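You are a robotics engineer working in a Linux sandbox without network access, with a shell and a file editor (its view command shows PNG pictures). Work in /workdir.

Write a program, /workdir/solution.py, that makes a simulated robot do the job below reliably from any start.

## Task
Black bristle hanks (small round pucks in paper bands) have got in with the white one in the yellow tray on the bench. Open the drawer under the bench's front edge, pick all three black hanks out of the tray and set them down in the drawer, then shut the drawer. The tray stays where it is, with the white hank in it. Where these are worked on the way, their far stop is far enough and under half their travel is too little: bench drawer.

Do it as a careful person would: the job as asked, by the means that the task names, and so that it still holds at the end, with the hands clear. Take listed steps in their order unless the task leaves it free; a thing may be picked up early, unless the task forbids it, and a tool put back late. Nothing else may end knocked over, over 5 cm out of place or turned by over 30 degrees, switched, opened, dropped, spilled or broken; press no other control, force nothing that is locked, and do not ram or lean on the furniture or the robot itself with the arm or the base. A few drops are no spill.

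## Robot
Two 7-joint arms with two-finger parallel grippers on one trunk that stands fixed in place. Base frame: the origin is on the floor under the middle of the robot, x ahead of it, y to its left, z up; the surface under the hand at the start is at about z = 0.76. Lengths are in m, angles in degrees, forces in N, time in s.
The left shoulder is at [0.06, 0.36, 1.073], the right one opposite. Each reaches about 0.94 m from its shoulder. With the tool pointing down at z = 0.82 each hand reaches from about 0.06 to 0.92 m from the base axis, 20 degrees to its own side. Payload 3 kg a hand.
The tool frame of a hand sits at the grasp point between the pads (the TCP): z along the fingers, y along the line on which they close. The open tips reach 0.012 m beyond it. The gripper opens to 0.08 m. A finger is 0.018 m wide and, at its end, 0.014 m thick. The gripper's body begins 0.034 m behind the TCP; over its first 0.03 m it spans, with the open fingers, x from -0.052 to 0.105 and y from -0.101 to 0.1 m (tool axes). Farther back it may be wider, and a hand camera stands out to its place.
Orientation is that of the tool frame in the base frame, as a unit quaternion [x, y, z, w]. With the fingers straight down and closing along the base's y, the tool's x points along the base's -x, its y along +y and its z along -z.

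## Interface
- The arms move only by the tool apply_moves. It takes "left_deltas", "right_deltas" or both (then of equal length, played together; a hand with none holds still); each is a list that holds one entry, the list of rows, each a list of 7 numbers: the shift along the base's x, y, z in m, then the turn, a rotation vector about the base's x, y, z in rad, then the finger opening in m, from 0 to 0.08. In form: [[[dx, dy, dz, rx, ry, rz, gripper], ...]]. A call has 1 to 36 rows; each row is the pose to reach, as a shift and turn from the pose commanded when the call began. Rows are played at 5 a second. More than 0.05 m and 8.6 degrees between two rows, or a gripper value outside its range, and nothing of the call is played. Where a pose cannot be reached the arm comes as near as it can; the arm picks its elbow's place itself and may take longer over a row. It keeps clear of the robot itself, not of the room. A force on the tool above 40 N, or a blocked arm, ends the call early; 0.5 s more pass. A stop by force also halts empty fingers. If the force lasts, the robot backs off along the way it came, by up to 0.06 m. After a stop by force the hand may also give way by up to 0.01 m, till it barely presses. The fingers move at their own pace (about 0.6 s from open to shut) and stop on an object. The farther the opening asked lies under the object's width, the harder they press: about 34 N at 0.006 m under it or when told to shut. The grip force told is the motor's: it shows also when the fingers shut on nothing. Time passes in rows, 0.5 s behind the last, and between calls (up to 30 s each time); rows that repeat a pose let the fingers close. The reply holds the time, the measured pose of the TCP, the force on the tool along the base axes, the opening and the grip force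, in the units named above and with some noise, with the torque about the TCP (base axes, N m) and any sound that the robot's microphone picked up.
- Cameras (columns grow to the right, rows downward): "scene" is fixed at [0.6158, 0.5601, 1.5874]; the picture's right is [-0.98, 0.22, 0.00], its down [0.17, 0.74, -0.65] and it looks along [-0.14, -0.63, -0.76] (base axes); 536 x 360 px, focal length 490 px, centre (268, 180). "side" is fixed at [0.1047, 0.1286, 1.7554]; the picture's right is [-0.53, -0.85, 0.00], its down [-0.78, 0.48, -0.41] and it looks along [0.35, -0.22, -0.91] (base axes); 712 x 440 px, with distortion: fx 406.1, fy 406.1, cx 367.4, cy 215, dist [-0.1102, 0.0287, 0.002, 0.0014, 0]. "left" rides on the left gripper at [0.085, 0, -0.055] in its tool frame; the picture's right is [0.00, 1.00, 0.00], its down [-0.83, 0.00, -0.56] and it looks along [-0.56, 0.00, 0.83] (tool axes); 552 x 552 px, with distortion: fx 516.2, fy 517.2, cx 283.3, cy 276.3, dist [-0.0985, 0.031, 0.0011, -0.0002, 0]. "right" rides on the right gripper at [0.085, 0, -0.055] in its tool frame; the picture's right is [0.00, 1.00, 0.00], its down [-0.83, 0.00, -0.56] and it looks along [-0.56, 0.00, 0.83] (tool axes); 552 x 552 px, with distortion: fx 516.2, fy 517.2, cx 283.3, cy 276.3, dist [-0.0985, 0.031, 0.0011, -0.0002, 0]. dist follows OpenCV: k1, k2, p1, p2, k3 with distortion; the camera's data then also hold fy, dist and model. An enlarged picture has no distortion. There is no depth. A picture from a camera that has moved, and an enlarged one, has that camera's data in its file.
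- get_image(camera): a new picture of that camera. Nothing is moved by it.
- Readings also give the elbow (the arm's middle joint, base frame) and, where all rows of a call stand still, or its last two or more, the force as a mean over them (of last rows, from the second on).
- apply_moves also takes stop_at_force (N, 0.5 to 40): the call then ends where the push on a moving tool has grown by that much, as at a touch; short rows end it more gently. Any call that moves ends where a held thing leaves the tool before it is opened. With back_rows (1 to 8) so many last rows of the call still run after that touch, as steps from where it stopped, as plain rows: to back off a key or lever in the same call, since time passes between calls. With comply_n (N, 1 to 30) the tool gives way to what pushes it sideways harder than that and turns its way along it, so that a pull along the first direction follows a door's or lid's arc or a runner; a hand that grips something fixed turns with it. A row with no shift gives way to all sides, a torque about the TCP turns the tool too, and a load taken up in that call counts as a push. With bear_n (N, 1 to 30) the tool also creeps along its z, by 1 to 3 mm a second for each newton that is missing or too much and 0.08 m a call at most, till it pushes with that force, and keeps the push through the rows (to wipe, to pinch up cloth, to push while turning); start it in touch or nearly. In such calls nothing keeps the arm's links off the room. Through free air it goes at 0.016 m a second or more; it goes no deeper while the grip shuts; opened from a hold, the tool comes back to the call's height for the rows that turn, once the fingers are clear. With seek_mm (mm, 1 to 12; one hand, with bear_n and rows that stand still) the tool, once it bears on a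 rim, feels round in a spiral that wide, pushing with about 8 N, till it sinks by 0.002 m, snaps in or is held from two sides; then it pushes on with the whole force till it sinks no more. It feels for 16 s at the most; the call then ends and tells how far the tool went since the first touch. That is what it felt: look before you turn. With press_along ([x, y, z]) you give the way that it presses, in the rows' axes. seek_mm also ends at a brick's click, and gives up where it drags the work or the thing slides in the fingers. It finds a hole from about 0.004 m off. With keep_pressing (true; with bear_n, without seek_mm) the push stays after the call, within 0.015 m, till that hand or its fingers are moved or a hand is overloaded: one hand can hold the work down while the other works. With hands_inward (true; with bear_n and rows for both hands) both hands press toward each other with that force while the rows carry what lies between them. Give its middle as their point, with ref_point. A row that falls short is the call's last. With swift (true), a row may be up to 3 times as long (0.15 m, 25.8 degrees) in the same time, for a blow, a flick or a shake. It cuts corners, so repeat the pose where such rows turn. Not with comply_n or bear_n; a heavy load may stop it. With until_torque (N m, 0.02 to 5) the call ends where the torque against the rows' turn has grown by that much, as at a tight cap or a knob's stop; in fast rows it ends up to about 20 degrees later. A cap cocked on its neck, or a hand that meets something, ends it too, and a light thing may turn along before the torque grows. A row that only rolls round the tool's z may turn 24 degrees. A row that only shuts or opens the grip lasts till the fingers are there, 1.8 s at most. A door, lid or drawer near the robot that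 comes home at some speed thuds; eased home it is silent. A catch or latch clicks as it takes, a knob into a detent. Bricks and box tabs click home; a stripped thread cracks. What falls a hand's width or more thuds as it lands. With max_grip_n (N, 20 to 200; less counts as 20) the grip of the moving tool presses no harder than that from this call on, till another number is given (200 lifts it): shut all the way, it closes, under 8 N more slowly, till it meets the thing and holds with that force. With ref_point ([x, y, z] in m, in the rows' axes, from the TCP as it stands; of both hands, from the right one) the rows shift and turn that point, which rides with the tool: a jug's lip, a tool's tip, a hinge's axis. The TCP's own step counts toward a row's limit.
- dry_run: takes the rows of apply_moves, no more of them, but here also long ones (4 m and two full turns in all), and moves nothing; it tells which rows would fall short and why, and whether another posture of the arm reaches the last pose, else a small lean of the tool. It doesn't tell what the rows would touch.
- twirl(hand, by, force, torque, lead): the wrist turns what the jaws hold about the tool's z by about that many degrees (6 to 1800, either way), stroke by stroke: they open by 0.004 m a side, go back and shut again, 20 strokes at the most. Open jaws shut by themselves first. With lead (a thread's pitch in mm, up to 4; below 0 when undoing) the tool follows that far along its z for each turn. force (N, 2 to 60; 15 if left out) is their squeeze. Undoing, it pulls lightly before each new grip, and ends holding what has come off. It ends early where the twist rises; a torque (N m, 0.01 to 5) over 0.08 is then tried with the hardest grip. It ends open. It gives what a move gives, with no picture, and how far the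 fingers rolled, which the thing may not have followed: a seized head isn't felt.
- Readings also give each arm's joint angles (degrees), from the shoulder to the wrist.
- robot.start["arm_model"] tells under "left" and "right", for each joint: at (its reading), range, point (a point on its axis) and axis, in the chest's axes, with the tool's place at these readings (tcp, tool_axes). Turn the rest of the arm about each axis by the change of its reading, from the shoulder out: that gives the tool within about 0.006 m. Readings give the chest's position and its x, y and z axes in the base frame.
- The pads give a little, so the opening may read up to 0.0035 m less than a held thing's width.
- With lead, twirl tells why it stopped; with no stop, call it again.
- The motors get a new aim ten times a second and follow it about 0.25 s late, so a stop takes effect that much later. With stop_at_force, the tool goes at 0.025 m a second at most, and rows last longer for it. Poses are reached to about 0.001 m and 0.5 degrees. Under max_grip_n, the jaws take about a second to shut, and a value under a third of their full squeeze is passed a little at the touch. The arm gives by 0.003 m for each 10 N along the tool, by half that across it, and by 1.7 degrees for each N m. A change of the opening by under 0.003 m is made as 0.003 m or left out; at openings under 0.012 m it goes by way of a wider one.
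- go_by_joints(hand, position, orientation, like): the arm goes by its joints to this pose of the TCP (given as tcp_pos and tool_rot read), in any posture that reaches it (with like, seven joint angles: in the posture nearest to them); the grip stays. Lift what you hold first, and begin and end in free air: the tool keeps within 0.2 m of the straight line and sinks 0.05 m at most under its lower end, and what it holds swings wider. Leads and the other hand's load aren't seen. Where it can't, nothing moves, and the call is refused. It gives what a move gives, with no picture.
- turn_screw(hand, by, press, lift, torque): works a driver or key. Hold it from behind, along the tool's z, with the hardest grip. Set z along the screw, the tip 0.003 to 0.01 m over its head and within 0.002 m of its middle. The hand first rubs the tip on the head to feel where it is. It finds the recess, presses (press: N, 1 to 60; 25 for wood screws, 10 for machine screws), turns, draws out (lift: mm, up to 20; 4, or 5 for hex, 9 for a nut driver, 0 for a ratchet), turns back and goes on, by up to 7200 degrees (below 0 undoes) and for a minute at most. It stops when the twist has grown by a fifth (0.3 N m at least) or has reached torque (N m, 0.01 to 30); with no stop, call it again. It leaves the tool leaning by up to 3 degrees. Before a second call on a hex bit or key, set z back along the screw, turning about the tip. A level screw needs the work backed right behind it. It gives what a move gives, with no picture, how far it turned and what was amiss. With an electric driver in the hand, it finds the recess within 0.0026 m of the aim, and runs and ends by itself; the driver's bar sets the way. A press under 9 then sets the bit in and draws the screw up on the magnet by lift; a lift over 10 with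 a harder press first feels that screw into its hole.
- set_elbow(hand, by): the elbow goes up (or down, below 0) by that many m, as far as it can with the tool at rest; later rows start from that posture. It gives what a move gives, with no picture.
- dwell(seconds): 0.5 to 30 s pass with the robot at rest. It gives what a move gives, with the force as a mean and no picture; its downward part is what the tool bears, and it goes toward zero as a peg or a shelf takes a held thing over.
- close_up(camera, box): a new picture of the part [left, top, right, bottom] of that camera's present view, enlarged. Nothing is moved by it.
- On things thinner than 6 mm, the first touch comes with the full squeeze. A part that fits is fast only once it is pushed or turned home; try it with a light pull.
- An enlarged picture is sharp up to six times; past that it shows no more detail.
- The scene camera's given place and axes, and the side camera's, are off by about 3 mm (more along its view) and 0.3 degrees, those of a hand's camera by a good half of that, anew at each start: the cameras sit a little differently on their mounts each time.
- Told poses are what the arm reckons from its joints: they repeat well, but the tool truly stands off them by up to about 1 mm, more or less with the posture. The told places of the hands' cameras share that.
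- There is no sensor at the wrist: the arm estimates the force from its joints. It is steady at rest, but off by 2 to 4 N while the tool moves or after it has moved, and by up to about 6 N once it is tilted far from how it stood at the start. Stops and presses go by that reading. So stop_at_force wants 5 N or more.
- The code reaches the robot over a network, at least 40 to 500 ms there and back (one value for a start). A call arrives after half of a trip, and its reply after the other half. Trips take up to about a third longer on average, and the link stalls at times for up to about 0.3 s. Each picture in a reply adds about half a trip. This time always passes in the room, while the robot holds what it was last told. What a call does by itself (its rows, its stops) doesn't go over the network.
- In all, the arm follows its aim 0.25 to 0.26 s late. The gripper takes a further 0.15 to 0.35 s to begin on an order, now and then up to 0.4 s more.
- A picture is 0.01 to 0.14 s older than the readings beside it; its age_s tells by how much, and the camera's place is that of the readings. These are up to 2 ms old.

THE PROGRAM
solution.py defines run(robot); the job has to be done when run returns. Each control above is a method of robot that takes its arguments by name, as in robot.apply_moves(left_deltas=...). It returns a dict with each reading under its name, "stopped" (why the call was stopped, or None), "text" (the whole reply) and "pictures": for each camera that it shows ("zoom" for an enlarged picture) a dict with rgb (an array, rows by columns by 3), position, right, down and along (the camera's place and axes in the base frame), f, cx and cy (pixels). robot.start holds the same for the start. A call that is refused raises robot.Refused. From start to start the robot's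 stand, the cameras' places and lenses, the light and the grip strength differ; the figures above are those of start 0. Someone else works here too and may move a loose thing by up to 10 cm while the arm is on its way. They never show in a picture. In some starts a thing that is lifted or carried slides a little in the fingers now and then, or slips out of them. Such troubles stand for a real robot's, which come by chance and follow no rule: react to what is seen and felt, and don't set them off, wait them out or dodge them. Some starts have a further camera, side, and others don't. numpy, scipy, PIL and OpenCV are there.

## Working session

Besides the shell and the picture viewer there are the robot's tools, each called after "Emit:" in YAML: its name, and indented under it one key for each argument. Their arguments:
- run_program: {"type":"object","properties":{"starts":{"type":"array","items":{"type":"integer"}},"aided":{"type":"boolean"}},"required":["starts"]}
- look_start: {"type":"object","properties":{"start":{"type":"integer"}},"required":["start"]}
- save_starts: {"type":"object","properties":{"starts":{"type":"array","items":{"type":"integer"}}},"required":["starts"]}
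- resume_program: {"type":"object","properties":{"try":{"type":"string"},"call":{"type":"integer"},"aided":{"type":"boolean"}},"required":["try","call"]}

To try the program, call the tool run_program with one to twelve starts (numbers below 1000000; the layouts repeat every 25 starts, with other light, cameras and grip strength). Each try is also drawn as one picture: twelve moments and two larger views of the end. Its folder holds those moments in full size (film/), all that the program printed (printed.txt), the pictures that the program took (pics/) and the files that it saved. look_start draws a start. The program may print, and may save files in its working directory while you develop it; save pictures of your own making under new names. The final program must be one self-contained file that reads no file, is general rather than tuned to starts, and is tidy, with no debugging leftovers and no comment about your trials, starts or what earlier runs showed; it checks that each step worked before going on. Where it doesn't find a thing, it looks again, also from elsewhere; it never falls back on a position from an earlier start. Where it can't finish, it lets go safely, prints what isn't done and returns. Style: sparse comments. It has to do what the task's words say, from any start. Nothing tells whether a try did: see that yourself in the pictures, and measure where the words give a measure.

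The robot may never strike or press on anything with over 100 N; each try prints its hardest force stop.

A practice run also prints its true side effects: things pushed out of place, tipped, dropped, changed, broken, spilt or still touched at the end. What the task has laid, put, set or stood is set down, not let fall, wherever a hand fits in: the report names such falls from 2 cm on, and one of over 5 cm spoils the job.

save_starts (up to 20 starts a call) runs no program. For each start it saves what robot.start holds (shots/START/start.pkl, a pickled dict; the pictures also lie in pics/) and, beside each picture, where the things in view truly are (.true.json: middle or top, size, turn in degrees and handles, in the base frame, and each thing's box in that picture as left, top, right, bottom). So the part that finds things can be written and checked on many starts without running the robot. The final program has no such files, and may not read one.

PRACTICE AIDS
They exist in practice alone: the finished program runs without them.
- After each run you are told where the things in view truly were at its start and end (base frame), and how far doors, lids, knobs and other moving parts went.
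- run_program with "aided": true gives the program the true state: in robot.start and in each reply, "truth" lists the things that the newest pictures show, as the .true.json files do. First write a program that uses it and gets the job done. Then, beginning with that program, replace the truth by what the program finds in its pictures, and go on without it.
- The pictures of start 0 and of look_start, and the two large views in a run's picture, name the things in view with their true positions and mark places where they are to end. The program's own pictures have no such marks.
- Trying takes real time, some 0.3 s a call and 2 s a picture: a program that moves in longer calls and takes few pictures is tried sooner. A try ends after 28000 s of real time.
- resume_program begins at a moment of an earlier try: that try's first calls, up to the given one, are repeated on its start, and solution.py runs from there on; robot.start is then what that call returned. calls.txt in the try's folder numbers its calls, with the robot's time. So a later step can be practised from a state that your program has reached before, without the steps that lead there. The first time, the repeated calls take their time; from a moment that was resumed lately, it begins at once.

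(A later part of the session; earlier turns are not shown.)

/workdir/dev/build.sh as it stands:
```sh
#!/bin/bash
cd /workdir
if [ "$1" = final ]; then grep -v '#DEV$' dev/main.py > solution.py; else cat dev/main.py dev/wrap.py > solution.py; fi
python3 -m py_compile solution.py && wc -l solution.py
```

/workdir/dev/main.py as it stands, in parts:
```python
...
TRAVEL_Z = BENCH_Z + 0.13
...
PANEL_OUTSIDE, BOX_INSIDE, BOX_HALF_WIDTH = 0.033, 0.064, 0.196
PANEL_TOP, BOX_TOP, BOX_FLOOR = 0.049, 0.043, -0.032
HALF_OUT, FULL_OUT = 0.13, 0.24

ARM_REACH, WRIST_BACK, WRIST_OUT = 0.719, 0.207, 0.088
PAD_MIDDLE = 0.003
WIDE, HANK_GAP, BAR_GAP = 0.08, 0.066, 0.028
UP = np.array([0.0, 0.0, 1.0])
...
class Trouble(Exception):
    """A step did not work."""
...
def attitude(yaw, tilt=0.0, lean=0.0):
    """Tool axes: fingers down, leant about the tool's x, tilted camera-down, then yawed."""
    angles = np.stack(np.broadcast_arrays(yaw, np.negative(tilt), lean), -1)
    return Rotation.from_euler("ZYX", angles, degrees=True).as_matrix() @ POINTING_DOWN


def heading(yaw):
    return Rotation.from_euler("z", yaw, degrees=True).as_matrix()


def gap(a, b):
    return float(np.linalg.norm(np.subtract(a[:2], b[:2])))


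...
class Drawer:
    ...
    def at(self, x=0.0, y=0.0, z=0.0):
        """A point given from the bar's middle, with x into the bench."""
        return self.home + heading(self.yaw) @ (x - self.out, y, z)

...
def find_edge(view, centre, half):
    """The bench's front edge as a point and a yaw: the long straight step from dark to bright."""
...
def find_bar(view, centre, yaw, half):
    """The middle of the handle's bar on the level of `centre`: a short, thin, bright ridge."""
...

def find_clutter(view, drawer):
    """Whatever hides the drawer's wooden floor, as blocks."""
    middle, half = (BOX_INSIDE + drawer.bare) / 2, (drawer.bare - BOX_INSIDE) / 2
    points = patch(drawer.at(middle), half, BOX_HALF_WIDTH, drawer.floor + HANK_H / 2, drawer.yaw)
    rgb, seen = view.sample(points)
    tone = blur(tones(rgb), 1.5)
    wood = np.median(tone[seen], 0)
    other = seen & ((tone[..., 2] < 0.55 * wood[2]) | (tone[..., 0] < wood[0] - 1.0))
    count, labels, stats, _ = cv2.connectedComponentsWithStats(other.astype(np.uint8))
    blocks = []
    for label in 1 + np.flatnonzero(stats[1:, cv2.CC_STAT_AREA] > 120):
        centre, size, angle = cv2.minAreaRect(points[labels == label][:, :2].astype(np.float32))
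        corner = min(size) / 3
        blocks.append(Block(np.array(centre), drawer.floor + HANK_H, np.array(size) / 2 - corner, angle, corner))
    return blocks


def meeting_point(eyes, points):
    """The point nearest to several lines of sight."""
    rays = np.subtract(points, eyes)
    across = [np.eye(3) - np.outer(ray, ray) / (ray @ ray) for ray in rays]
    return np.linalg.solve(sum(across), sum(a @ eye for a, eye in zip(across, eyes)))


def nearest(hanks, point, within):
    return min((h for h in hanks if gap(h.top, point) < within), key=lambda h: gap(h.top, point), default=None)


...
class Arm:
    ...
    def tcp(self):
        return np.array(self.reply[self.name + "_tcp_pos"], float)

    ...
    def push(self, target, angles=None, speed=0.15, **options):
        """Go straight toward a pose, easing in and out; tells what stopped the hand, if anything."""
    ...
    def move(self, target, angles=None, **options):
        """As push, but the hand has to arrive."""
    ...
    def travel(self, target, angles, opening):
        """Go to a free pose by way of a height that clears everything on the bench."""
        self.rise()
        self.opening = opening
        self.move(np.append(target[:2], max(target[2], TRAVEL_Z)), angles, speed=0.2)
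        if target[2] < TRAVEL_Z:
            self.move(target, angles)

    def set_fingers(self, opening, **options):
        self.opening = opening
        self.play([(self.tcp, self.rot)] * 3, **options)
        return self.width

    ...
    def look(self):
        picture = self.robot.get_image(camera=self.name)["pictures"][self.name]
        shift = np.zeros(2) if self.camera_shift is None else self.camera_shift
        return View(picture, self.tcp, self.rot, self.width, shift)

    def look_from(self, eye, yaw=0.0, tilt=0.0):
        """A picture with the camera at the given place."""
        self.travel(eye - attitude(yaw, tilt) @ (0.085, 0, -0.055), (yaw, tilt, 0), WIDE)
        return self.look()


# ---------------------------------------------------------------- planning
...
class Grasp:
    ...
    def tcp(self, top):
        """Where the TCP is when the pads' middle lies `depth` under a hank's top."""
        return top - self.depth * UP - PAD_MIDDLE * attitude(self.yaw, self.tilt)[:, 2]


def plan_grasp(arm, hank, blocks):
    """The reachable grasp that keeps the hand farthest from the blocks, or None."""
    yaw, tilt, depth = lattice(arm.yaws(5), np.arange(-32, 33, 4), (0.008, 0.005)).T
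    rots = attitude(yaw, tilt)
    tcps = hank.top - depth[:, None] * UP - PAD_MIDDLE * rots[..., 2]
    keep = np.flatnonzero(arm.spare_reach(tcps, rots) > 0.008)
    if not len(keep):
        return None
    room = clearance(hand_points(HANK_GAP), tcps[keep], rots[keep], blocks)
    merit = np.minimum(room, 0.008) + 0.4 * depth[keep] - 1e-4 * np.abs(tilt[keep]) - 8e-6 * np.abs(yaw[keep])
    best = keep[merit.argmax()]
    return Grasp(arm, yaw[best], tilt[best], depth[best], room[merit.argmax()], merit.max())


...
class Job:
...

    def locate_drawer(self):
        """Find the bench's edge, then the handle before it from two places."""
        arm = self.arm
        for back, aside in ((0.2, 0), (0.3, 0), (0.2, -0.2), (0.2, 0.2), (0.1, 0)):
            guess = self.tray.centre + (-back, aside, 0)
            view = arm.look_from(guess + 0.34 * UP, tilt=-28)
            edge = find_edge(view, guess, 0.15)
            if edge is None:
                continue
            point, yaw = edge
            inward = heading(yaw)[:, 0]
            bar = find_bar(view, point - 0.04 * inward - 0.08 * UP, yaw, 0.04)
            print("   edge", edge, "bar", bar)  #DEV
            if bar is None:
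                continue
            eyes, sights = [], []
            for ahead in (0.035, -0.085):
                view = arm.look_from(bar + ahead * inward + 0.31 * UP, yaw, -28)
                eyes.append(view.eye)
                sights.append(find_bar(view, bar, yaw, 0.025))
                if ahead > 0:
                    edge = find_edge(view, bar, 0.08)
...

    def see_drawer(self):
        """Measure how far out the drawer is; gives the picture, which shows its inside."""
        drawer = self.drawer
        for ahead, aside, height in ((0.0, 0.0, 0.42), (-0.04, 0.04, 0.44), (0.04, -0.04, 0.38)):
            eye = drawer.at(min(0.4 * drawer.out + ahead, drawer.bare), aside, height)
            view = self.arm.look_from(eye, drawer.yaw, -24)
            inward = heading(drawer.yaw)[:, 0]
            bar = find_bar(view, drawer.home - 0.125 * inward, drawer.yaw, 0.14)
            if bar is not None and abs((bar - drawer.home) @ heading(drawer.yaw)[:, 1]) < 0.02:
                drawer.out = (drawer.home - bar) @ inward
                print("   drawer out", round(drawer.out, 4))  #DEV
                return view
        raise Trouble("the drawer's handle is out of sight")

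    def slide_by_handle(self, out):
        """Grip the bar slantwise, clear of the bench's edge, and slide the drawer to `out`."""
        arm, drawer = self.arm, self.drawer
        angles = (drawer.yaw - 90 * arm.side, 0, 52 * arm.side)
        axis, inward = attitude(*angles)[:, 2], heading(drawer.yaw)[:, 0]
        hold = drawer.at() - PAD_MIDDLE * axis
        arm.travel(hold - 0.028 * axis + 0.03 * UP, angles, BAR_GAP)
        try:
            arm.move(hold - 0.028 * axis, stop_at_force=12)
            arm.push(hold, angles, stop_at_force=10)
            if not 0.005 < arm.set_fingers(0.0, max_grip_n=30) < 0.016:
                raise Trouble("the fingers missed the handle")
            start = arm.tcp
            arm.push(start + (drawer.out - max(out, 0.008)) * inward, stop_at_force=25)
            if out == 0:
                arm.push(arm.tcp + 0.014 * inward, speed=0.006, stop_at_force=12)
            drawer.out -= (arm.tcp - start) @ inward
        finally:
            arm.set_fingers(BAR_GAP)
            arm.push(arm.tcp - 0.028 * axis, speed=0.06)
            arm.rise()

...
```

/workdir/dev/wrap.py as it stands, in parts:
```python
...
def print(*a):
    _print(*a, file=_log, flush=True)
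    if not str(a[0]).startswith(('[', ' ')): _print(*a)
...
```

```bash
cd /workdir/dev; cp main.py main_v1.py; python3 - <<'E'
s=open('main.py').read()
def rep(a,b,cnt=1):
    global s
    assert s.count(a)>=1,a
    s=s.replace(a,b)
def cut(a,b,new):
    global s
    i=s.index(a); j=s.index(b,i)
    s=s[:i]+new+s[j:]
rep("PANEL_TOP, BOX_TOP, BOX_FLOOR = 0.049, 0.043, -0.032\n","PANEL_TOP, BOX_TOP, BOX_FLOOR, BENCH_TOP = 0.049, 0.043, -0.032, 0.08\n")
rep("PAD_MIDDLE = 0.003\n","ELBOW_UP = [30, 15, 5, 115, 5, 70, 30]\nPAD_MIDDLE = 0.003\n")
cut("def meeting_point","def nearest","")
cut("    def locate_drawer","    def see_drawer",'''    def locate_drawer(self):
        """Find the bench's edge and the handle before it, then measure both from right above."""
        for back, aside in ((0.2, 0), (0.3, 0), (0.2, -0.2), (0.2, 0.2), (0.1, 0)):
            guess = self.tray.centre + (-back, aside, 0)
            rough = find_drawer(self.arm.look_from(guess + 0.34 * UP, tilt=-28), guess, 0.15)
            if rough:
                view = self.arm.look_from(rough.at(0.01, 0, 0.31), rough.yaw, -28)
                self.drawer = find_drawer(view, rough.home, 0.08)
                print("   drawer", rough, self.drawer)  #DEV
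                if self.drawer and gap(self.drawer.home, rough.home) < 0.01:
                    return
        raise Trouble("the drawer's handle was not found")

''')
rep("def find_clutter",'''def find_drawer(view, centre, half):
    """The shut drawer, by its handle just before the bench's edge."""
    edge = find_edge(view, centre, half)
    if edge is None:
        return None
    point, yaw = edge
    inward = heading(yaw)[:, 0]
    bar = find_bar(view, point - 0.04 * inward - BENCH_TOP * UP, yaw, 0.04)
    return None if bar is None else Drawer(bar, yaw, (point - bar) @ inward)


def find_clutter''')
rep('''            arm.push(hold, angles, stop_at_force=10)
            if not 0.005 < arm.set_fingers(0.0, max_grip_n=30) < 0.016:''','''            arm.move(hold, stop_at_force=10)
            if not 0.005 < arm.set_fingers(0.0, max_grip_n=30, comply_n=6) < 0.016:''')
rep("arm.push(arm.tcp + 0.014 * inward, speed=0.006, stop_at_force=12)","arm.push(arm.tcp + 0.014 * inward, speed=0.003, stop_at_force=10)")
rep('''        self.travel(eye - attitude(yaw, tilt) @ (0.085, 0, -0.055), (yaw, tilt, 0), WIDE)
        return self.look()
''','''        self.travel(eye - attitude(yaw, tilt) @ (0.085, 0, -0.055), (yaw, tilt, 0), WIDE)
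        self.raise_elbow()
        return self.look()
''')
rep('''    def set_fingers(self''','''    def raise_elbow(self):
        """Turning the hand far can swing the elbow out, toward postures that block low reaches."""
        if abs(self.reply[self.name + "_joint angles"][2]) > 35 and self.tcp[2] > TRAVEL_Z + 0.05:
            self.reply = self.robot.go_by_joints(hand=self.name, position=self.tcp.tolist(), like=ELBOW_UP,
                                                 orientation=self.reply[self.name + "_tool_rot"])
            print("   elbow", self.reply[self.name + "_joint angles"], self.tcp)  #DEV

    def set_fingers(self''')
rep("np.arange(-32, 33, 4), (0.008, 0.005)).T","np.arange(-32, 33, 4), (0.011, 0.008, 0.005)).T")
open('main.py','w').write(s)
E
./build.sh
```

```text
826 solution.py
```

Emit:
run_program:
  starts: [2,5,6,7,8,9,10,11,13,14,15,16]
  aided: true

```text
start 2: the program ran to its end; ended at 260 s after 114 calls; force stops 0; side effects: none; picture: runs/009_start2/film.png
truly, at the start (base frame, m): bench drawer middle [0.658, -0.02, 0.669], slid to 0.0 (shut 0.0, open 0.25); black bristle hank middle [0.705, -0.006, 0.778], turned -90.0 degrees; black bristle hank middle [0.705, 0.078, 0.778], turned -90.0 degrees; black bristle hank middle [0.805, -0.006, 0.778], turned -90.0 degrees; paper band middle [0.705, -0.006, 0.778], turned -90.0 degrees; paper band middle [0.705, 0.078, 0.778], turned -90.0 degrees; yellow hank tray middle [0.753, 0.036, 0.782], turned -90.0 degrees; dotted arm cloth middle [0.86, -0.242, 0.766], its own corners [[0.797, -0.109, 0.763], [0.825, -0.381, 0.763], [0.83, -0.382, 0.769], [0.803, -0.111, 0.769]], 53% lying open; paper band middle [0.805, -0.006, 0.778], turned -90.0 degrees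; bristle hank middle [0.805, 0.078, 0.778], turned -90.0 degrees; paper band middle [0.805, 0.078, 0.778], turned -90.0 degrees; bristle hank middle [0.85, 0.372, 0.774], turned -20.0 degrees; paper band middle [0.85, 0.372, 0.774], turned -20.0 degrees
truly, at the end (base frame, m): bench drawer middle [0.658, -0.02, 0.669], slid to -0.0 (shut 0.0, open 0.25); black bristle hank middle [0.661, -0.093, 0.662], turned -135.0 degrees; black bristle hank middle [0.664, 0.027, 0.662], turned -80.0 degrees; black bristle hank middle [0.713, -0.048, 0.662], turned -145.0 degrees
truly, parts that move: bench drawer slides from 0 (shut) to 250 (open) mm: 0 at the start, 0 to 234.9 on the way, -0 at the end; black feeder lever turns from 0 (shut) to 8 (open) degrees: -0 at the start, -0 to -0 on the way, -0 at the end; picker slide slides from 0 (shut) to 22 (open) mm: -0 at the start, -0 to -0 on the way, -0 at the end; white clamp lever turns from 0 (shut) to 60 (open) degrees: 0 at the start, 0 to 0 on the way, 0 at the end
cpu 4.0

start 5: the program ran to its end; ended at 302 s after 127 calls; force stops 0; side effects: none; picture: runs/009_start5/film.png
truly, at the start (base frame, m): bench drawer middle [0.658, -0.02, 0.669], slid to 0.0 (shut 0.0, open 0.25); black bristle hank middle [0.705, -0.006, 0.778], turned -90.0 degrees; black bristle hank middle [0.705, 0.078, 0.778], turned -90.0 degrees; black bristle hank middle [0.805, -0.006, 0.778], turned -90.0 degrees; paper band middle [0.705, 0.078, 0.778], turned -90.0 degrees; paper band middle [0.705, -0.006, 0.778], turned -90.0 degrees; yellow hank tray middle [0.753, 0.036, 0.782], turned -90.0 degrees; bristle hank middle [0.805, 0.078, 0.778], turned -90.0 degrees; paper band middle [0.805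, 0.078, 0.778], turned -90.0 degrees; paper band middle [0.805, -0.006, 0.778], turned -90.0 degrees; blue rod lock knob middle [0.969, 0.314, 0.996], turned to -0.0 degrees (shut 0.0, open 120.0); bristle hank middle [0.85, 0.372, 0.774], turned -20.0 degrees; paper band middle [0.85, 0.372, 0.774], turned -20.0 degrees; black feeder lever middle [0.922, 0.314, 0.831], turned to -0.0 degrees (shut 0.0, open 8.0); dotted arm cloth middle [0.86, -0.242, 0.766], its own corners [[0.797, -0.109, 0.763], [0.825, -0.381, 0.763], [0.83, -0.382, 0.769], [0.803, -0.111, 0.769]], 53% lying open
truly, at the end (base frame, m): bench drawer middle [0.658, -0.02, 0.669], slid to -0.0 (shut 0.0, open 0.25); black bristle hank middle [0.661, 0.023, 0.662], turned -136.0 degrees; black bristle hank middle [0.661, -0.096, 0.662], turned -81.0 degrees; black bristle hank middle [0.71, -0.052, 0.662], turned -140.0 degrees
truly, parts that move: bench drawer slides from 0 (shut) to 250 (open) mm: 0 at the start, 0 to 235.5 on the way, -0 at the end; blue rod lock knob turns from 0 (shut) to 120 (open) degrees: -0 at the start, -0 to -0 on the way, -0 at the end; black feeder lever turns from 0 (shut) to 8 (open) degrees: -0 at the start, -0 to -0 on the way, -0 at the end; taped feeder weight slides from 50 (shut) to 158 (open) mm: 49.4 at the start, 49.4 to 49.4 on the way, 49.4 at the end; picker slide slides from 0 (shut) to 22 (open) mm: -0 at the start, -0 to -0 on the way, -0 at the end; white clamp lever turns from 0 (shut) to 60 (open) degrees: 0 at the start, 0 to 0 on the way, 0 at the end
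Moving a hank: the right hand was stopped: stopped in row 7 (right hand): the held thing left the tool; the commanded pose is now the measured one
cpu 4.5

start 6: the program ran to its end; ended at 303 s after 114 calls; force stops 0; side effects: none; picture: runs/009_start6/film.png
truly, at the start (base frame, m): bench drawer middle [0.658, -0.07, 0.669], slid to 0.0 (shut 0.0, open 0.25); black bristle hank middle [0.705, -0.056, 0.778], turned -90.0 degrees; black bristle hank middle [0.705, 0.028, 0.778], turned -90.0 degrees; black bristle hank middle [0.805, -0.056, 0.778], turned -90.0 degrees; paper band middle [0.705, 0.028, 0.778], turned -90.0 degrees; blue rod lock knob middle [0.969, 0.264, 0.996], turned to -0.0 degrees (shut 0.0, open 120.0); paper band middle [0.705, -0.056, 0.778], turned -90.0 degrees; taped feeder weight middle [0.995, 0.215, 1.162], slid to 0.0494 (shut 0.05, open 0.158); bristle hank middle [0.805, 0.028, 0.778], turned -90.0 degrees; paper band middle [0.805, 0.028, 0.778], turned -90.0 degrees; bristle hank middle [0.85, 0.322, 0.774], turned -20.0 degrees; paper band middle [0.85, 0.322, 0.774], turned -20.0 degrees; black feeder lever middle [0.922, 0.264, 0.831], turned to -0.0 degrees (shut 0.0, open 8.0); yellow hank tray middle [0.753, -0.014, 0.782], turned -90.0 degrees; bristle hank middle [0.868, 0.385, 0.774], turned -90.0 degrees; paper band middle [0.868, 0.385, 0.774], turned -90.0 degrees
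truly, at the end (base frame, m): bench drawer middle [0.658, -0.07, 0.669], slid to -0.0 (shut 0.0, open 0.25); black bristle hank middle [0.662, -0.024, 0.662], turned -135.0 degrees; black bristle hank middle [0.662, -0.145, 0.662], turned -80.0 degrees; black bristle hank middle [0.713, -0.07, 0.662], turned -51.0 degrees
truly, parts that move: bench drawer slides from 0 (shut) to 250 (open) mm: 0 at the start, 0 to 235.7 on the way, -0 at the end; blue rod lock knob turns from 0 (shut) to 120 (open) degrees: -0 at the start, -0 to -0 on the way, -0 at the end; taped feeder weight slides from 50 (shut) to 158 (open) mm: 49.4 at the start, 49.4 to 49.4 on the way, 49.4 at the end; black feeder lever turns from 0 (shut) to 8 (open) degrees: -0 at the start, -0 to -0 on the way, -0 at the end; picker slide slides from 0 (shut) to 22 (open) mm: -0 at the start, -0 to -0 on the way, -0 at the end; white clamp lever turns from 0 (shut) to 60 (open) degrees: 0 at the start, 0 to 0 on the way, 0 at the end
cpu 4.0

start 7: the program ran to its end; ended at 292 s after 118 calls; force stops 0; side effects: none; picture: runs/009_start7/film.png
truly, at the start (base frame, m): bench drawer middle [0.658, 0.03, 0.669], slid to 0.0 (shut 0.0, open 0.25); black bristle hank middle [0.705, 0.044, 0.778], turned -90.0 degrees; black bristle hank middle [0.705, 0.128, 0.778], turned -90.0 degrees; black bristle hank middle [0.805, 0.044, 0.778], turned -90.0 degrees; paper band middle [0.705, 0.128, 0.778], turned -90.0 degrees; yellow hank tray middle [0.753, 0.086, 0.782], turned -90.0 degrees; bristle hank middle [0.805, 0.128, 0.778], turned -90.0 degrees; paper band middle [0.805, 0.128, 0.778], turned -90.0 degrees; dotted arm cloth middle [0.86, -0.192, 0.766],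 its own corners [[0.797, -0.059, 0.763], [0.825, -0.331, 0.763], [0.83, -0.332, 0.769], [0.803, -0.061, 0.769]], 53% lying open; paper band middle [0.705, 0.044, 0.778], turned -90.0 degrees; bristle hank middle [0.85, 0.422, 0.774], turned -20.0 degrees; paper band middle [0.85, 0.422, 0.774], turned -20.0 degrees; black feeder lever middle [0.921, 0.364, 0.831], turned to -0.0 degrees (shut 0.0, open 8.0); blue rod lock knob middle [0.969, 0.364, 0.996], turned to -0.0 degrees (shut 0.0, open 120.0); bristle hank middle [0.868, 0.485, 0.774], turned -90.0 degrees; paper band middle [0.868, 0.485, 0.774], turned -90.0 degrees
truly, at the end (base frame, m): bench drawer middle [0.658, 0.03, 0.669], slid to -0.0 (shut 0.0, open 0.25); black bristle hank middle [0.66, 0.089, 0.662], turned -130.0 degrees; black bristle hank middle [0.673, -0.045, 0.662], turned -60.0 degrees; black bristle hank middle [0.623, 0.0, 0.662], turned 135.0 degrees
truly, parts that move: bench drawer slides from 0 (shut) to 250 (open) mm: 0 at the start, 0 to 235.6 on the way, -0 at the end; black feeder lever turns from 0 (shut) to 8 (open) degrees: -0 at the start, -0 to -0 on the way, -0 at the end; blue rod lock knob turns from 0 (shut) to 120 (open) degrees: -0 at the start, -0 to -0 on the way, -0 at the end; taped feeder weight slides from 50 (shut) to 158 (open) mm: 49.4 at the start, 49.4 to 49.4 on the way, 49.4 at the end; picker slide slides from 0 (shut) to 22 (open) mm: -0 at the start, -0 to -0 on the way, -0 at the end; white clamp lever turns from 0 (shut) to 60 (open) degrees: 0 at the start, 0 to 0 on the way, 0 at the end
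cpu 4.2

start 8: the program ran to its end; ended at 262 s after 114 calls; force stops 0; side effects: none; picture: runs/009_start8/film.png
truly, at the start (base frame, m): bench drawer middle [0.658, -0.02, 0.669], slid to 0.0 (shut 0.0, open 0.25); black bristle hank middle [0.705, -0.006, 0.778], turned -90.0 degrees; black bristle hank middle [0.705, 0.078, 0.778], turned -90.0 degrees; black bristle hank middle [0.805, -0.006, 0.778], turned -90.0 degrees; paper band middle [0.705, -0.006, 0.778], turned -90.0 degrees; paper band middle [0.705, 0.078, 0.778], turned -90.0 degrees; dotted arm cloth middle [0.86, -0.242, 0.766], its own corners [[0.797, -0.109, 0.763], [0.825, -0.381, 0.763], [0.83, -0.382, 0.769], [0.803, -0.111, 0.769]], 53% lying open; paper band middle [0.805, -0.006, 0.778], turned -90.0 degrees; yellow hank tray middle [0.753, 0.036, 0.782], turned -90.0 degrees; bristle hank middle [0.805, 0.078, 0.778], turned -90.0 degrees; paper band middle [0.805, 0.078, 0.778], turned -90.0 degrees
truly, at the end (base frame, m): bench drawer middle [0.658, -0.02, 0.669], slid to -0.0 (shut 0.0, open 0.25); black bristle hank middle [0.66, -0.097, 0.662], turned -135.0 degrees; black bristle hank middle [0.659, 0.025, 0.662], turned -80.0 degrees; black bristle hank middle [0.711, -0.052, 0.662], turned -140.0 degrees
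truly, parts that move: bench drawer slides from 0 (shut) to 250 (open) mm: 0 at the start, 0 to 234.4 on the way, -0 at the end; blue rod lock knob turns from 0 (shut) to 120 (open) degrees: -0 at the start, -0 to -0 on the way, -0 at the end; taped feeder weight slides from 50 (shut) to 158 (open) mm: 49.4 at the start, 49.4 to 49.4 on the way, 49.4 at the end; black feeder lever turns from 0 (shut) to 8 (open) degrees: -0 at the start, -0 to -0 on the way, -0 at the end; picker slide slides from 0 (shut) to 22 (open) mm: -0 at the start, -0 to -0 on the way, -0 at the end; white clamp lever turns from 0 (shut) to 60 (open) degrees: 0 at the start, 0 to 0 on the way, 0 at the end
cpu 4.0

start 9: the program ran to its end; ended at 304 s after 114 calls; force stops 0; side effects: none; picture: runs/009_start9/film.png
truly, at the start (base frame, m): bench drawer middle [0.658, -0.07, 0.669], slid to 0.0 (shut 0.0, open 0.25); black bristle hank middle [0.705, -0.056, 0.778], turned -90.0 degrees; black bristle hank middle [0.705, 0.028, 0.778], turned -90.0 degrees; black bristle hank middle [0.805, -0.056, 0.778], turned -90.0 degrees; paper band middle [0.705, 0.028, 0.778], turned -90.0 degrees; paper band middle [0.705, -0.056, 0.778], turned -90.0 degrees; dotted arm cloth middle [0.86, -0.292, 0.766], its own corners [[0.797, -0.159, 0.763], [0.825, -0.431, 0.763], [0.83, -0.432, 0.769], [0.803, -0.161, 0.769]], 53% lying open; bristle hank middle [0.805, 0.028, 0.778], turned -90.0 degrees; paper band middle [0.805, 0.028, 0.778], turned -90.0 degrees; yellow hank tray middle [0.753, -0.014, 0.782], turned -90.0 degrees; taped feeder weight middle [0.995, 0.215, 1.162], slid to 0.0494 (shut 0.05, open 0.158); black feeder lever middle [0.921, 0.264, 0.831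], turned to -0.0 degrees (shut 0.0, open 8.0); bristle hank middle [0.85, 0.322, 0.774], turned -20.0 degrees; paper band middle [0.85, 0.322, 0.774], turned -20.0 degrees; paper band middle [0.805, -0.056, 0.778], turned -90.0 degrees; bristle hank middle [0.868, 0.385, 0.774], turned -90.0 degrees
truly, at the end (base frame, m): bench drawer middle [0.658, -0.07, 0.669], slid to -0.0 (shut 0.0, open 0.25); black bristle hank middle [0.662, -0.026, 0.662], turned -135.0 degrees; black bristle hank middle [0.661, -0.145, 0.662], turned -80.0 degrees; black bristle hank middle [0.71, -0.07, 0.662], turned -50.0 degrees
truly, parts that move: bench drawer slides from 0 (shut) to 250 (open) mm: 0 at the start, 0 to 234.2 on the way, -0 at the end; taped feeder weight slides from 50 (shut) to 158 (open) mm: 49.4 at the start, 49.4 to 49.4 on the way, 49.4 at the end; black feeder lever turns from 0 (shut) to 8 (open) degrees: -0 at the start, -0 to -0 on the way, -0 at the end; picker slide slides from 0 (shut) to 22 (open) mm: -0 at the start, -0 to -0 on the way, -0 at the end; white clamp lever turns from 0 (shut) to 60 (open) degrees: 0 at the start, 0 to 0 on the way, 0 at the end
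cpu 3.9

start 10: the program ran to its end; ended at 293 s after 117 calls; force stops 0; side effects: none; picture: runs/009_start10/film.png
truly, at the start (base frame, m): bench drawer middle [0.658, 0.03, 0.669], slid to 0.0 (shut 0.0, open 0.25); black bristle hank middle [0.705, 0.044, 0.778], turned -90.0 degrees; black bristle hank middle [0.705, 0.128, 0.778], turned -90.0 degrees; black bristle hank middle [0.805, 0.044, 0.778], turned -90.0 degrees; paper band middle [0.705, 0.044, 0.778], turned -90.0 degrees; paper band middle [0.705, 0.128, 0.778], turned -90.0 degrees; dotted arm cloth middle [0.86, -0.192, 0.766], its own corners [[0.797, -0.059, 0.763], [0.825, -0.331, 0.763], [0.83, -0.332, 0.769], [0.803, -0.061, 0.769]], 53% lying open; yellow hank tray middle [0.753, 0.086, 0.782], turned -90.0 degrees; paper band middle [0.805, 0.044, 0.778], turned -90.0 degrees; bristle hank middle [0.805, 0.128, 0.778], turned -90.0 degrees; paper band middle [0.805, 0.128, 0.778], turned -90.0 degrees
truly, at the end (base frame, m): bench drawer middle [0.658, 0.03, 0.669], slid to -0.0 (shut 0.0, open 0.25); black bristle hank middle [0.661, 0.09, 0.662], turned -130.0 degrees; black bristle hank middle [0.664, -0.045, 0.662], turned -75.0 degrees; black bristle hank middle [0.714, 0.045, 0.662], turned -61.0 degrees
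truly, parts that move: bench drawer slides from 0 (shut) to 250 (open) mm: 0 at the start, 0 to 234.6 on the way, -0 at the end; blue rod lock knob turns from 0 (shut) to 120 (open) degrees: -0 at the start, -0 to -0 on the way, -0 at the end; taped feeder weight slides from 50 (shut) to 158 (open) mm: 49.4 at the start, 49.4 to 49.4 on the way, 49.4 at the end; black feeder lever turns from 0 (shut) to 8 (open) degrees: -0 at the start, -0 to -0 on the way, -0 at the end; picker slide slides from 0 (shut) to 22 (open) mm: -0 at the start, -0 to -0 on the way, -0 at the end; white clamp lever turns from 0 (shut) to 60 (open) degrees: 0 at the start, 0 to 0 on the way, 0 at the end
cpu 4.2

start 11: the program ran to its end; ended at 268 s after 114 calls; force stops 0; side effects: none; picture: runs/009_start11/film.png
truly, at the start (base frame, m): bench drawer middle [0.658, -0.02, 0.669], slid to 0.0 (shut 0.0, open 0.25); black bristle hank middle [0.705, -0.006, 0.778], turned -90.0 degrees; black bristle hank middle [0.705, 0.078, 0.778], turned -90.0 degrees; black bristle hank middle [0.805, -0.006, 0.778], turned -90.0 degrees; paper band middle [0.705, -0.006, 0.778], turned -90.0 degrees; paper band middle [0.705, 0.078, 0.778], turned -90.0 degrees; yellow hank tray middle [0.753, 0.036, 0.782], turned -90.0 degrees; paper band middle [0.805, -0.006, 0.778], turned -90.0 degrees; dotted arm cloth middle [0.86, -0.242, 0.766], its own corners [[0.797, -0.109, 0.763], [0.825, -0.381, 0.763], [0.83, -0.382, 0.769], [0.803, -0.111, 0.769]], 53% lying open; bristle hank middle [0.805, 0.078, 0.778], turned -90.0 degrees; paper band middle [0.805, 0.078, 0.778], turned -90.0 degrees
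truly, at the end (base frame, m): bench drawer middle [0.658, -0.02, 0.669], slid to -0.0 (shut 0.0, open 0.25); black bristle hank middle [0.661, 0.025, 0.662], turned -135.0 degrees; black bristle hank middle [0.663, -0.095, 0.662], turned -80.0 degrees; black bristle hank middle [0.712, -0.05, 0.662], turned -140.0 degrees
truly, parts that move: bench drawer slides from 0 (shut) to 250 (open) mm: 0 at the start, 0 to 233.9 on the way, -0 at the end; blue rod lock knob turns from 0 (shut) to 120 (open) degrees: -0 at the start, -0 to -0 on the way, -0 at the end; taped feeder weight slides from 50 (shut) to 158 (open) mm: 49.4 at the start, 49.4 to 49.4 on the way, 49.4 at the end; black feeder lever turns from 0 (shut) to 8 (open) degrees: -0 at the start, -0 to -0 on the way, -0 at the end; picker slide slides from 0 (shut) to 22 (open) mm: -0 at the start, -0 to -0 on the way, -0 at the end; white clamp lever turns from 0 (shut) to 60 (open) degrees: 0 at the start, 0 to 0 on the way, 0 at the end
cpu 4.0

start 13: the program ran to its end; ended at 261 s after 114 calls; force stops 0; side effects: none; picture: runs/009_start13/film.png
truly, at the start (base frame, m): bench drawer middle [0.658, -0.02, 0.669], slid to 0.0 (shut 0.0, open 0.25); black bristle hank middle [0.705, -0.006, 0.778], turned -90.0 degrees; black bristle hank middle [0.705, 0.078, 0.778], turned -90.0 degrees; black bristle hank middle [0.805, -0.006, 0.778], turned -90.0 degrees; dotted arm cloth middle [0.86, -0.242, 0.766], its own corners [[0.797, -0.109, 0.763], [0.825, -0.381, 0.763], [0.83, -0.382, 0.769], [0.803, -0.111, 0.769]], 53% lying open; paper band middle [0.705, -0.006, 0.778], turned -90.0 degrees; paper band middle [0.705, 0.078, 0.778], turned -90.0 degrees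; paper band middle [0.805, -0.006, 0.778], turned -90.0 degrees; yellow hank tray middle [0.753, 0.036, 0.782], turned -90.0 degrees; hairpin wire middle [0.939, -0.228, 0.76], turned -81.0 degrees; hairpin wire middle [0.94, -0.221, 0.762], turned -83.0 degrees; hairpin wire middle [0.944, -0.22, 0.763], turned -81.0 degrees; hairpin wire middle [0.946, -0.216, 0.764], turned -84.0 degrees; hairpin wire middle [0.952, -0.231, 0.767], turned -82.0 degrees; hairpin wire middle [0.951, -0.221, 0.765], turned -82.0 degrees; hairpin wire middle [0.954, -0.226, 0.766], turned -85.0 degrees
truly, at the end (base frame, m): bench drawer middle [0.658, -0.02, 0.669], slid to -0.0 (shut 0.0, open 0.25); black bristle hank middle [0.662, -0.094, 0.662], turned -135.0 degrees; black bristle hank middle [0.662, 0.026, 0.662], turned -65.0 degrees; black bristle hank middle [0.712, -0.049, 0.662], turned -140.0 degrees
truly, parts that move: bench drawer slides from 0 (shut) to 250 (open) mm: 0 at the start, 0 to 232.7 on the way, -0 at the end; taped feeder weight slides from 50 (shut) to 158 (open) mm: 49.4 at the start, 49.4 to 49.4 on the way, 49.4 at the end; black feeder lever turns from 0 (shut) to 8 (open) degrees: -0 at the start, -0 to -0 on the way, -0 at the end; picker slide slides from 0 (shut) to 22 (open) mm: -0 at the start, -0 to -0 on the way, -0 at the end; white clamp lever turns from 0 (shut) to 60 (open) degrees: 0 at the start, 0 to 0 on the way, 0 at the end
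cpu 3.8

start 14: the program ran to its end; ended at 276 s after 115 calls; force stops 0; side effects: none; picture: runs/009_start14/film.png
truly, at the start (base frame, m): bench drawer middle [0.708, -0.07, 0.669], slid to 0.0 (shut 0.0, open 0.25); black bristle hank middle [0.755, -0.056, 0.778], turned -90.0 degrees; black bristle hank middle [0.755, 0.028, 0.778], turned -90.0 degrees; black bristle hank middle [0.855, -0.056, 0.778], turned -90.0 degrees; paper band middle [0.755, 0.028, 0.778], turned -90.0 degrees; bristle hank middle [0.9, 0.322, 0.774], turned -20.0 degrees; paper band middle [0.9, 0.322, 0.774], turned -20.0 degrees; bristle hank middle [0.855, 0.028, 0.778], turned -90.0 degrees; paper band middle [0.855, 0.028, 0.778], turned -90.0 degrees; yellow hank tray middle [0.803, -0.014, 0.782], turned -90.0 degrees; black feeder lever middle [0.972, 0.264, 0.831], turned to -0.0 degrees (shut 0.0, open 8.0); blue rod lock knob middle [1.019, 0.264, 0.996], turned to -0.0 degrees (shut 0.0, open 120.0); paper band middle [0.755, -0.056, 0.778], turned -90.0 degrees; bristle hank middle [0.918, 0.385, 0.774], turned -90.0 degrees; paper band middle [0.918, 0.385, 0.774], turned -90.0 degrees; paper band middle [0.855, -0.056, 0.778], turned -90.0 degrees
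truly, at the end (base frame, m): bench drawer middle [0.708, -0.07, 0.669], slid to -0.0 (shut 0.0, open 0.25); black bristle hank middle [0.726, -0.145, 0.662], turned -135.0 degrees; black bristle hank middle [0.75, -0.025, 0.662], turned -135.0 degrees; black bristle hank middle [0.663, -0.085, 0.662], turned 15.0 degrees
truly, parts that move: bench drawer slides from 0 (shut) to 250 (open) mm: 0 at the start, 0 to 236.1 on the way, -0 at the end; black feeder lever turns from 0 (shut) to 8 (open) degrees: -0 at the start, -0 to -0 on the way, -0 at the end; blue rod lock knob turns from 0 (shut) to 120 (open) degrees: -0 at the start, -0 to -0 on the way, -0 at the end; taped feeder weight slides from 50 (shut) to 158 (open) mm: 49.4 at the start, 49.4 to 49.4 on the way, 49.4 at the end; picker slide slides from 0 (shut) to 22 (open) mm: -0 at the start, -0 to -0 on the way, -0 at the end; white clamp lever turns from 0 (shut) to 60 (open) degrees: 0 at the start, 0 to 0 on the way, 0 at the end
cpu 3.9

start 15: the program ran to its end; ended at 310 s after 128 calls; force stops 0; side effects: none; picture: runs/009_start15/film.png
truly, at the start (base frame, m): bench drawer middle [0.658, -0.02, 0.669], slid to 0.0 (shut 0.0, open 0.25); black bristle hank middle [0.705, -0.006, 0.778], turned -90.0 degrees; black bristle hank middle [0.705, 0.078, 0.778], turned -90.0 degrees; black bristle hank middle [0.805, -0.006, 0.778], turned -90.0 degrees; paper band middle [0.705, 0.078, 0.778], turned -90.0 degrees; bristle hank middle [0.85, 0.372, 0.774], turned -20.0 degrees; paper band middle [0.85, 0.372, 0.774], turned -20.0 degrees; black feeder lever middle [0.922, 0.314, 0.831], turned to -0.0 degrees (shut 0.0, open 8.0); blue rod lock knob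 middle [0.969, 0.314, 0.996], turned to -0.0 degrees (shut 0.0, open 120.0); bristle hank middle [0.868, 0.435, 0.774], turned -90.0 degrees; paper band middle [0.868, 0.435, 0.774], turned -90.0 degrees; bristle hank middle [0.805, 0.078, 0.778], turned -90.0 degrees; paper band middle [0.805, 0.078, 0.778], turned -90.0 degrees; yellow hank tray middle [0.753, 0.036, 0.782], turned -90.0 degrees; dotted arm cloth middle [0.86, -0.242, 0.766], its own corners [[0.797, -0.109, 0.763], [0.825, -0.381, 0.763], [0.83, -0.382, 0.769], [0.803, -0.111, 0.769]], 53% lying open; paper band middle [0.705, -0.006, 0.778], turned -90.0 degrees
truly, at the end (base frame, m): bench drawer middle [0.658, -0.02, 0.669], slid to -0.0 (shut 0.0, open 0.25); black bristle hank middle [0.659, 0.024, 0.662], turned -135.0 degrees; black bristle hank middle [0.661, -0.096, 0.662], turned -80.0 degrees; black bristle hank middle [0.712, -0.021, 0.662], turned -45.0 degrees
truly, parts that move: bench drawer slides from 0 (shut) to 250 (open) mm: 0 at the start, 0 to 234 on the way, -0 at the end; black feeder lever turns from 0 (shut) to 8 (open) degrees: -0 at the start, -0 to -0 on the way, -0 at the end; blue rod lock knob turns from 0 (shut) to 120 (open) degrees: -0 at the start, -0 to -0 on the way, -0 at the end; taped feeder weight slides from 50 (shut) to 158 (open) mm: 49.4 at the start, 49.4 to 49.4 on the way, 49.4 at the end; picker slide slides from 0 (shut) to 22 (open) mm: -0 at the start, -0 to -0 on the way, -0 at the end; white clamp lever turns from 0 (shut) to 60 (open) degrees: 0 at the start, 0 to 0 on the way, 0 at the end; clamp jaw slides from 0 (shut) to 8 (open) mm: 0 at the start, 0 to 0 on the way, 0 at the end
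cpu 4.8

start 16: the program ran to its end; ended at 295 s after 115 calls; force stops 0; side effects: none; picture: runs/009_start16/film.png
truly, at the start (base frame, m): bench drawer middle [0.708, -0.07, 0.669], slid to 0.0 (shut 0.0, open 0.25); black bristle hank middle [0.755, -0.056, 0.778], turned -90.0 degrees; black bristle hank middle [0.755, 0.028, 0.778], turned -90.0 degrees; black bristle hank middle [0.855, -0.056, 0.778], turned -90.0 degrees; paper band middle [0.755, 0.028, 0.778], turned -90.0 degrees; bristle hank middle [0.855, 0.028, 0.778], turned -90.0 degrees; paper band middle [0.855, 0.028, 0.778], turned -90.0 degrees; yellow hank tray middle [0.803, -0.014, 0.782], turned -90.0 degrees; bristle hank middle [0.9, 0.322, 0.774], turned -20.0 degrees; paper band middle [0.9, 0.322, 0.774], turned -20.0 degrees; paper band middle [0.755, -0.056, 0.778], turned -90.0 degrees; black feeder lever middle [0.972, 0.264, 0.831], turned to -0.0 degrees (shut 0.0, open 8.0); blue rod lock knob middle [1.019, 0.264, 0.996], turned to -0.0 degrees (shut 0.0, open 120.0); bristle hank middle [0.918, 0.385, 0.774], turned -90.0 degrees; paper band middle [0.918, 0.385, 0.774], turned -90.0 degrees; paper band middle [0.855, -0.056, 0.778], turned -90.0 degrees
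truly, at the end (base frame, m): bench drawer middle [0.708, -0.07, 0.669], slid to -0.0 (shut 0.0, open 0.25); black bristle hank middle [0.726, -0.028, 0.662], turned -135.0 degrees; black bristle hank middle [0.736, -0.149, 0.662], turned -65.0 degrees; black bristle hank middle [0.66, 0.001, 0.662], turned 30.0 degrees
truly, parts that move: bench drawer slides from 0 (shut) to 250 (open) mm: 0 at the start, 0 to 235.7 on the way, -0 at the end; black feeder lever turns from 0 (shut) to 8 (open) degrees: -0 at the start, -0 to -0 on the way, -0 at the end; blue rod lock knob turns from 0 (shut) to 120 (open) degrees: -0 at the start, -0 to -0 on the way, -0 at the end; taped feeder weight slides from 50 (shut) to 158 (open) mm: 49.4 at the start, 49.4 to 49.4 on the way, 49.4 at the end; picker slide slides from 0 (shut) to 22 (open) mm: -0 at the start, -0 to -0 on the way, -0 at the end; white clamp lever turns from 0 (shut) to 60 (open) degrees: 0 at the start, 0 to 0 on the way, 0 at the end
cpu 3.9
```

```bash
cd /workdir/dev; cat > ev.py <<'E'
import sys,glob,re,ast
# compact list of unusual events per run
for d in sorted(glob.glob(f'/workdir/runs/{int(sys.argv[1]):03d}_*'),key=lambda d:int(d.split('start')[1])):
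    if len(sys.argv)>2 and d.split('start')[1] not in sys.argv[2:]: continue
    out=[]; first=None
    for l in open(d+'/log.txt'):
        l=l.rstrip()
        if 'STOP' in l and 'as much as was asked' not in l: out.append(re.sub(r' q=\[[^]]*\]','',l)[:170])
        elif 'STOP' in l and "'stop_at_force': 6" not in l: out.append('stop '+re.sub(r' q=\[[^]]*\]','',l)[:110])
        elif 'heard' in l: out.append(l.split()[0]+l.split('heard')[1])
        elif l.startswith('   grasp'): w=l.split(); out.append(f'G{w[1][0]}{w[2]}/{w[3]}/{w[4]}/{float(w[6])*1000:.1f}')
        elif l.startswith('   set-down'): w=l.split(']')[1].split(); out.append(f'S{w[0]}/{float(w[2])*1000:.0f}')
        elif l.startswith('   touch'): out.append('T%.1f'%(1000*float(l.split('[')[1].strip(']').split()[2])))
        elif l.startswith('   elbow'): out.append('elbow')
        elif l.startswith('      truth'):
            for t in ast.literal_eval(l.strip()[6:]):
                if t[0] in('black','yello') and (t[4] or (t[3]>0.7 and first is not None and not any(f[0]==t[0] and abs(f[1]-t[1])+abs(f[2]-t[2])+abs(f[3]-t[3])<0.0015 for f in first)) or (0.663<t[3]<0.7)): out.append(f'MOVED{t}')
            if first is None: first=ast.literal_eval(l.strip()[6:])
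        elif not l.startswith(('[',' ','cpu')): out.append('!!'+l[:60])
    print(d.split('/')[-1],' | '.join(out))
E
python3 ev.py 9
```

```text
009_start2 Gr50.0/-12.0/0.011/8.0 | S5.0/18 | T0.4 | Gr-50.0/-12.0/0.011/8.0 | S-40.0/18 | T0.2 | Gr60.0/16.0/0.011/3.1 | S5.0/6 | T0.1
009_start5 Gr-50.0/-12.0/0.011/8.0 | S-40.0/19 | [46] t=104.8 r n=7 {} p=[0.7056, 0.078, 0.8433] F=[0.5, -0.7, 0.1] w=0.0319 g=0.0 STOP stopped in row 7 (right hand): the held thing left the tool; the commanded pose is  | !!Moving a hank: the right hand was stopped: stopped in row 7  | Gr-50.0/-12.0/0.011/7.6 | S-40.0/20 | T0.5 | Gr50.0/-12.0/0.011/8.0 | S5.0/18 | T-0.3 | Gr55.0/12.0/0.011/3.6 | S5.0/7 | T0.1 | [121]: thud
009_start6 Gr-50.0/-12.0/0.011/7.3 | S-40.0/18 | T-0.0 | Gr50.0/-12.0/0.011/7.6 | S5.0/18 | T-0.2 | Gr-50.0/16.0/0.008/7.7 | S-10.0/8 | T0.5 | [108]: thud
009_start7 Gl-50.0/-8.0/0.011/7.7 | S-20.0/17 | T0.1 | Gl50.0/-12.0/0.011/8.0 | S10.0/18 | T0.1 | Gl-50.0/12.0/0.011/6.8 | S-185.0/11 | T-0.1 | elbow
009_start8 Gr50.0/-12.0/0.011/8.0 | S5.0/18 | T-0.1 | Gr-50.0/-12.0/0.011/8.0 | S-40.0/20 | T0.7 | Gr55.0/12.0/0.011/3.0 | S5.0/7 | T0.1 | [108]: thud
009_start9 Gr-50.0/-12.0/0.011/7.7 | S-40.0/18 | T0.4 | Gr50.0/-12.0/0.011/7.7 | S5.0/18 | T-0.3 | Gr-50.0/16.0/0.008/7.8 | S-10.0/8 | T0.6
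009_start10 Gl-50.0/-12.0/0.011/8.0 | S-35.0/21 | T0.3 | Gl50.0/-12.0/0.011/8.0 | S10.0/16 | T0.1 | Gl-50.0/16.0/0.008/8.1 | S-20.0/9 | T0.4
009_start11 Gr-50.0/-12.0/0.011/8.0 | S-40.0/16 | T0.6 | Gr50.0/-12.0/0.011/8.0 | S5.0/18 | T0.3 | Gr55.0/12.0/0.005/5.3 | S5.0/9 | T0.2
009_start13 Gr50.0/-12.0/0.011/8.0 | S5.0/18 | T-0.2 | Gr-50.0/-12.0/0.011/8.0 | S-25.0/18 | T0.5 | Gr55.0/12.0/0.011/3.0 | S5.0/7 | T-0.2 | stop [108] t=244.9 r n=27 {'stop_at_force': 10} p=[0.5016, -0.0194, 0.6808] F=[-1.1, -0.1, -0.3] w=0.0099 g=29.8 ST
009_start14 Gr50.0/-8.0/0.011/6.4 | S5.0/18 | T0.4 | Gr50.0/4.0/0.011/3.6 | S5.0/16 | T0.3 | Gr65.0/28.0/0.005/4.8 | S170.0/18 | T0.3 | elbow | [109]: thud
009_start15 Gr-50.0/-12.0/0.011/8.0 | S-40.0/18 | T0.1 | Gr50.0/-12.0/0.011/8.0 | S5.0/18 | T0.4 | Gl-50.0/16.0/0.008/9.1 | Gl-50.0/12.0/0.011/6.7 | S-5.0/6 | T0.4
009_start16 Gr-50.0/0.0/0.011/4.1 | S-25.0/15 | T0.6 | Gr50.0/-8.0/0.011/5.8 | S5.0/19 | T0.3 | Gr65.0/28.0/0.005/4.1 | S185.0/16 | T0.6 | elbow
```

```bash
cd /workdir/dev; cat > st.py <<'E'
import sys,glob,re,ast,numpy as np,collections
D=collections.defaultdict(list)
for r in sys.argv[1:]:
  for d in glob.glob(f'/workdir/runs/{int(r):03d}_*'):
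    for l in open(d+'/log.txt'):
        k=l.split()[0]
        if k in('tray','close','in'):
            for m in re.finditer(r'\(\[[^]]*\], (True|False), (\[[^]]*\])\)',l):
                D[k,m.group(1)].append(ast.literal_eval(m.group(2)))
np.set_printoptions(precision=2,suppress=True,linewidth=200)
for k,v in sorted(D.items()):
    v=np.array(v); print(k,len(v),'min',v.min(0),'max',v.max(0), 'r',v[:,0].mean().round(2),v[:,0].std().round(2))
E
python3 st.py 8 9; grep -h "^   drawer Dr" ../runs/009*/log.txt | sed -E 's/Drawer\(home=array//g; s/np.float64//g; s/([0-9]\.[0-9]{4})[0-9]*/\1/g; s/, out=0.0\)//g' | cut -c1-170;  grep -h "comply" ../runs/009*/log.txt | sed 's/ q=.*//' | cut -d} -f2 | head -8
```

```text
('close', 'False') 9 min [25.4  42.    0.01  5.36  0.06  0.03  0.15] max [26.06 67.    0.02  5.56  0.26  0.23  0.38] r 25.67 0.21
('close', 'True') 57 min [24.05 55.    0.02  4.14  0.01 -0.07 -0.9 ] max [25.57 72.    0.08  4.89  0.3   0.25 -0.08] r 24.75 0.39
('in', 'False') 75 min [24.99 53.    0.02  5.03  0.03 -0.01  0.21] max [25.71 72.    0.05  5.46  0.29  0.27  0.38] r 25.37 0.16
('in', 'True') 112 min [24.92 65.    0.02  3.99  0.02 -0.05 -0.82] max [25.65 72.    0.09  4.57  0.3   0.25 -0.44] r 25.23 0.15
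('tray', 'False') 57 min [25.   65.    0.01  5.2  -0.01 -0.04  0.38] max [25.72 72.    0.02  5.57  0.26  0.23  0.51] r 25.37 0.19
('tray', 'True') 113 min [24.39 66.    0.02  4.18  0.02 -0.05 -0.82] max [25.34 72.    0.07  4.67  0.31  0.27 -0.42] r 24.89 0.21
   drawer ([0.5039, 0.0294, 0.68      ]), yaw=(0.0770), edge=(0.0281) ([0.5034, 0.0304, 0.68      ]), yaw=(0.0518), edge=(0.0284)
   drawer ([ 0.5035, -0.0206,  0.68      ]), yaw=(0.2143), edge=(0.0279) ([ 0.5030, -0.0197,  0.68      ]), yaw=(0.3360), edge=(0.0279)
   drawer ([ 0.5044, -0.0199,  0.68      ]), yaw=(-0.1202), edge=(0.0277) ([ 0.5036, -0.0189,  0.68      ]), yaw=(-0.0030), edge=(0.0278)
   drawer ([ 0.5521, -0.0709,  0.68      ]), yaw=(-0.1204), edge=(0.0290) ([ 0.5510  , -0.0698,  0.68      ]), yaw=(-0.1402), edge=(0.0299)
   drawer ([ 0.5032, -0.0230,  0.68      ]), yaw=(0.1614), edge=(0.0288) ([ 0.5028, -0.0211,  0.68      ]), yaw=(0.0736), edge=(0.0294)
   drawer ([ 0.5506, -0.0740,  0.68      ]), yaw=(0.1943), edge=(0.0292) ([ 0.5503, -0.0732,  0.68      ]), yaw=(0.2356), edge=(0.0294)
   drawer ([ 0.5031, -0.0188,  0.68      ]), yaw=(-0.2005), edge=(0.0288) ([ 0.5026 , -0.0187,  0.68      ]), yaw=(-0.3177), edge=(0.0289)
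   drawer ([ 0.5020, -0.0215,  0.68      ]), yaw=(0.0040), edge=(0.0284) ([ 0.5015, -0.0215,  0.68      ]), yaw=(-3.9740e-15), edge=(0.0294)
   drawer ([ 0.5022, -0.0700,  0.68      ]), yaw=(0.0017), edge=(0.0287) ([ 0.5019, -0.0700,  0.68      ]), yaw=(-1.7928e-15), edge=(0.0283)
   drawer ([0.5021, 0.0293, 0.68      ]), yaw=(0.2726), edge=(0.0289) ([0.5018, 0.0302, 0.68      ]), yaw=(0.2586), edge=(0.0294)
   drawer ([ 0.5026, -0.0234,  0.68      ]), yaw=(-0.1234), edge=(0.0290) ([ 0.5020 , -0.0232,  0.68      ]), yaw=(-0.2827), edge=(0.0299)
   drawer ([ 0.5029, -0.0725,  0.68      ]), yaw=(0.0021), edge=(0.0290) ([ 0.5022, -0.0715,  0.68      ]), yaw=(0.0005), edge=(0.0296)
 p=[0.5005, 0.0305, 0.6816] F=[-6.0, 4.2, -1.1] w=0.0099 g=26.5
 p=[0.3828, 0.0303, 0.6811] F=[-3.6, 1.9, -1.3] w=0.0099 g=26.7
 p=[0.5005, -0.0201, 0.6818] F=[-1.0, -0.3, -0.4] w=0.0098 g=31.2
 p=[0.3826, -0.021, 0.681] F=[0.4, -0.9, -0.1] w=0.0098 g=24.3
 p=[0.501, -0.0193, 0.6814] F=[0.8, 2.8, -1.7] w=0.0099 g=30.1
 p=[0.3831, -0.0195, 0.6808] F=[-1.7, -0.6, 1.4] w=0.0099 g=29.9
 p=[0.5492, -0.0697, 0.6827] F=[1.7, -0.4, 2.2] w=0.0099 g=30.0
 p=[0.4289, -0.0696, 0.6823] F=[1.5, -1.6, 1.3] w=0.0099 g=29.7
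```

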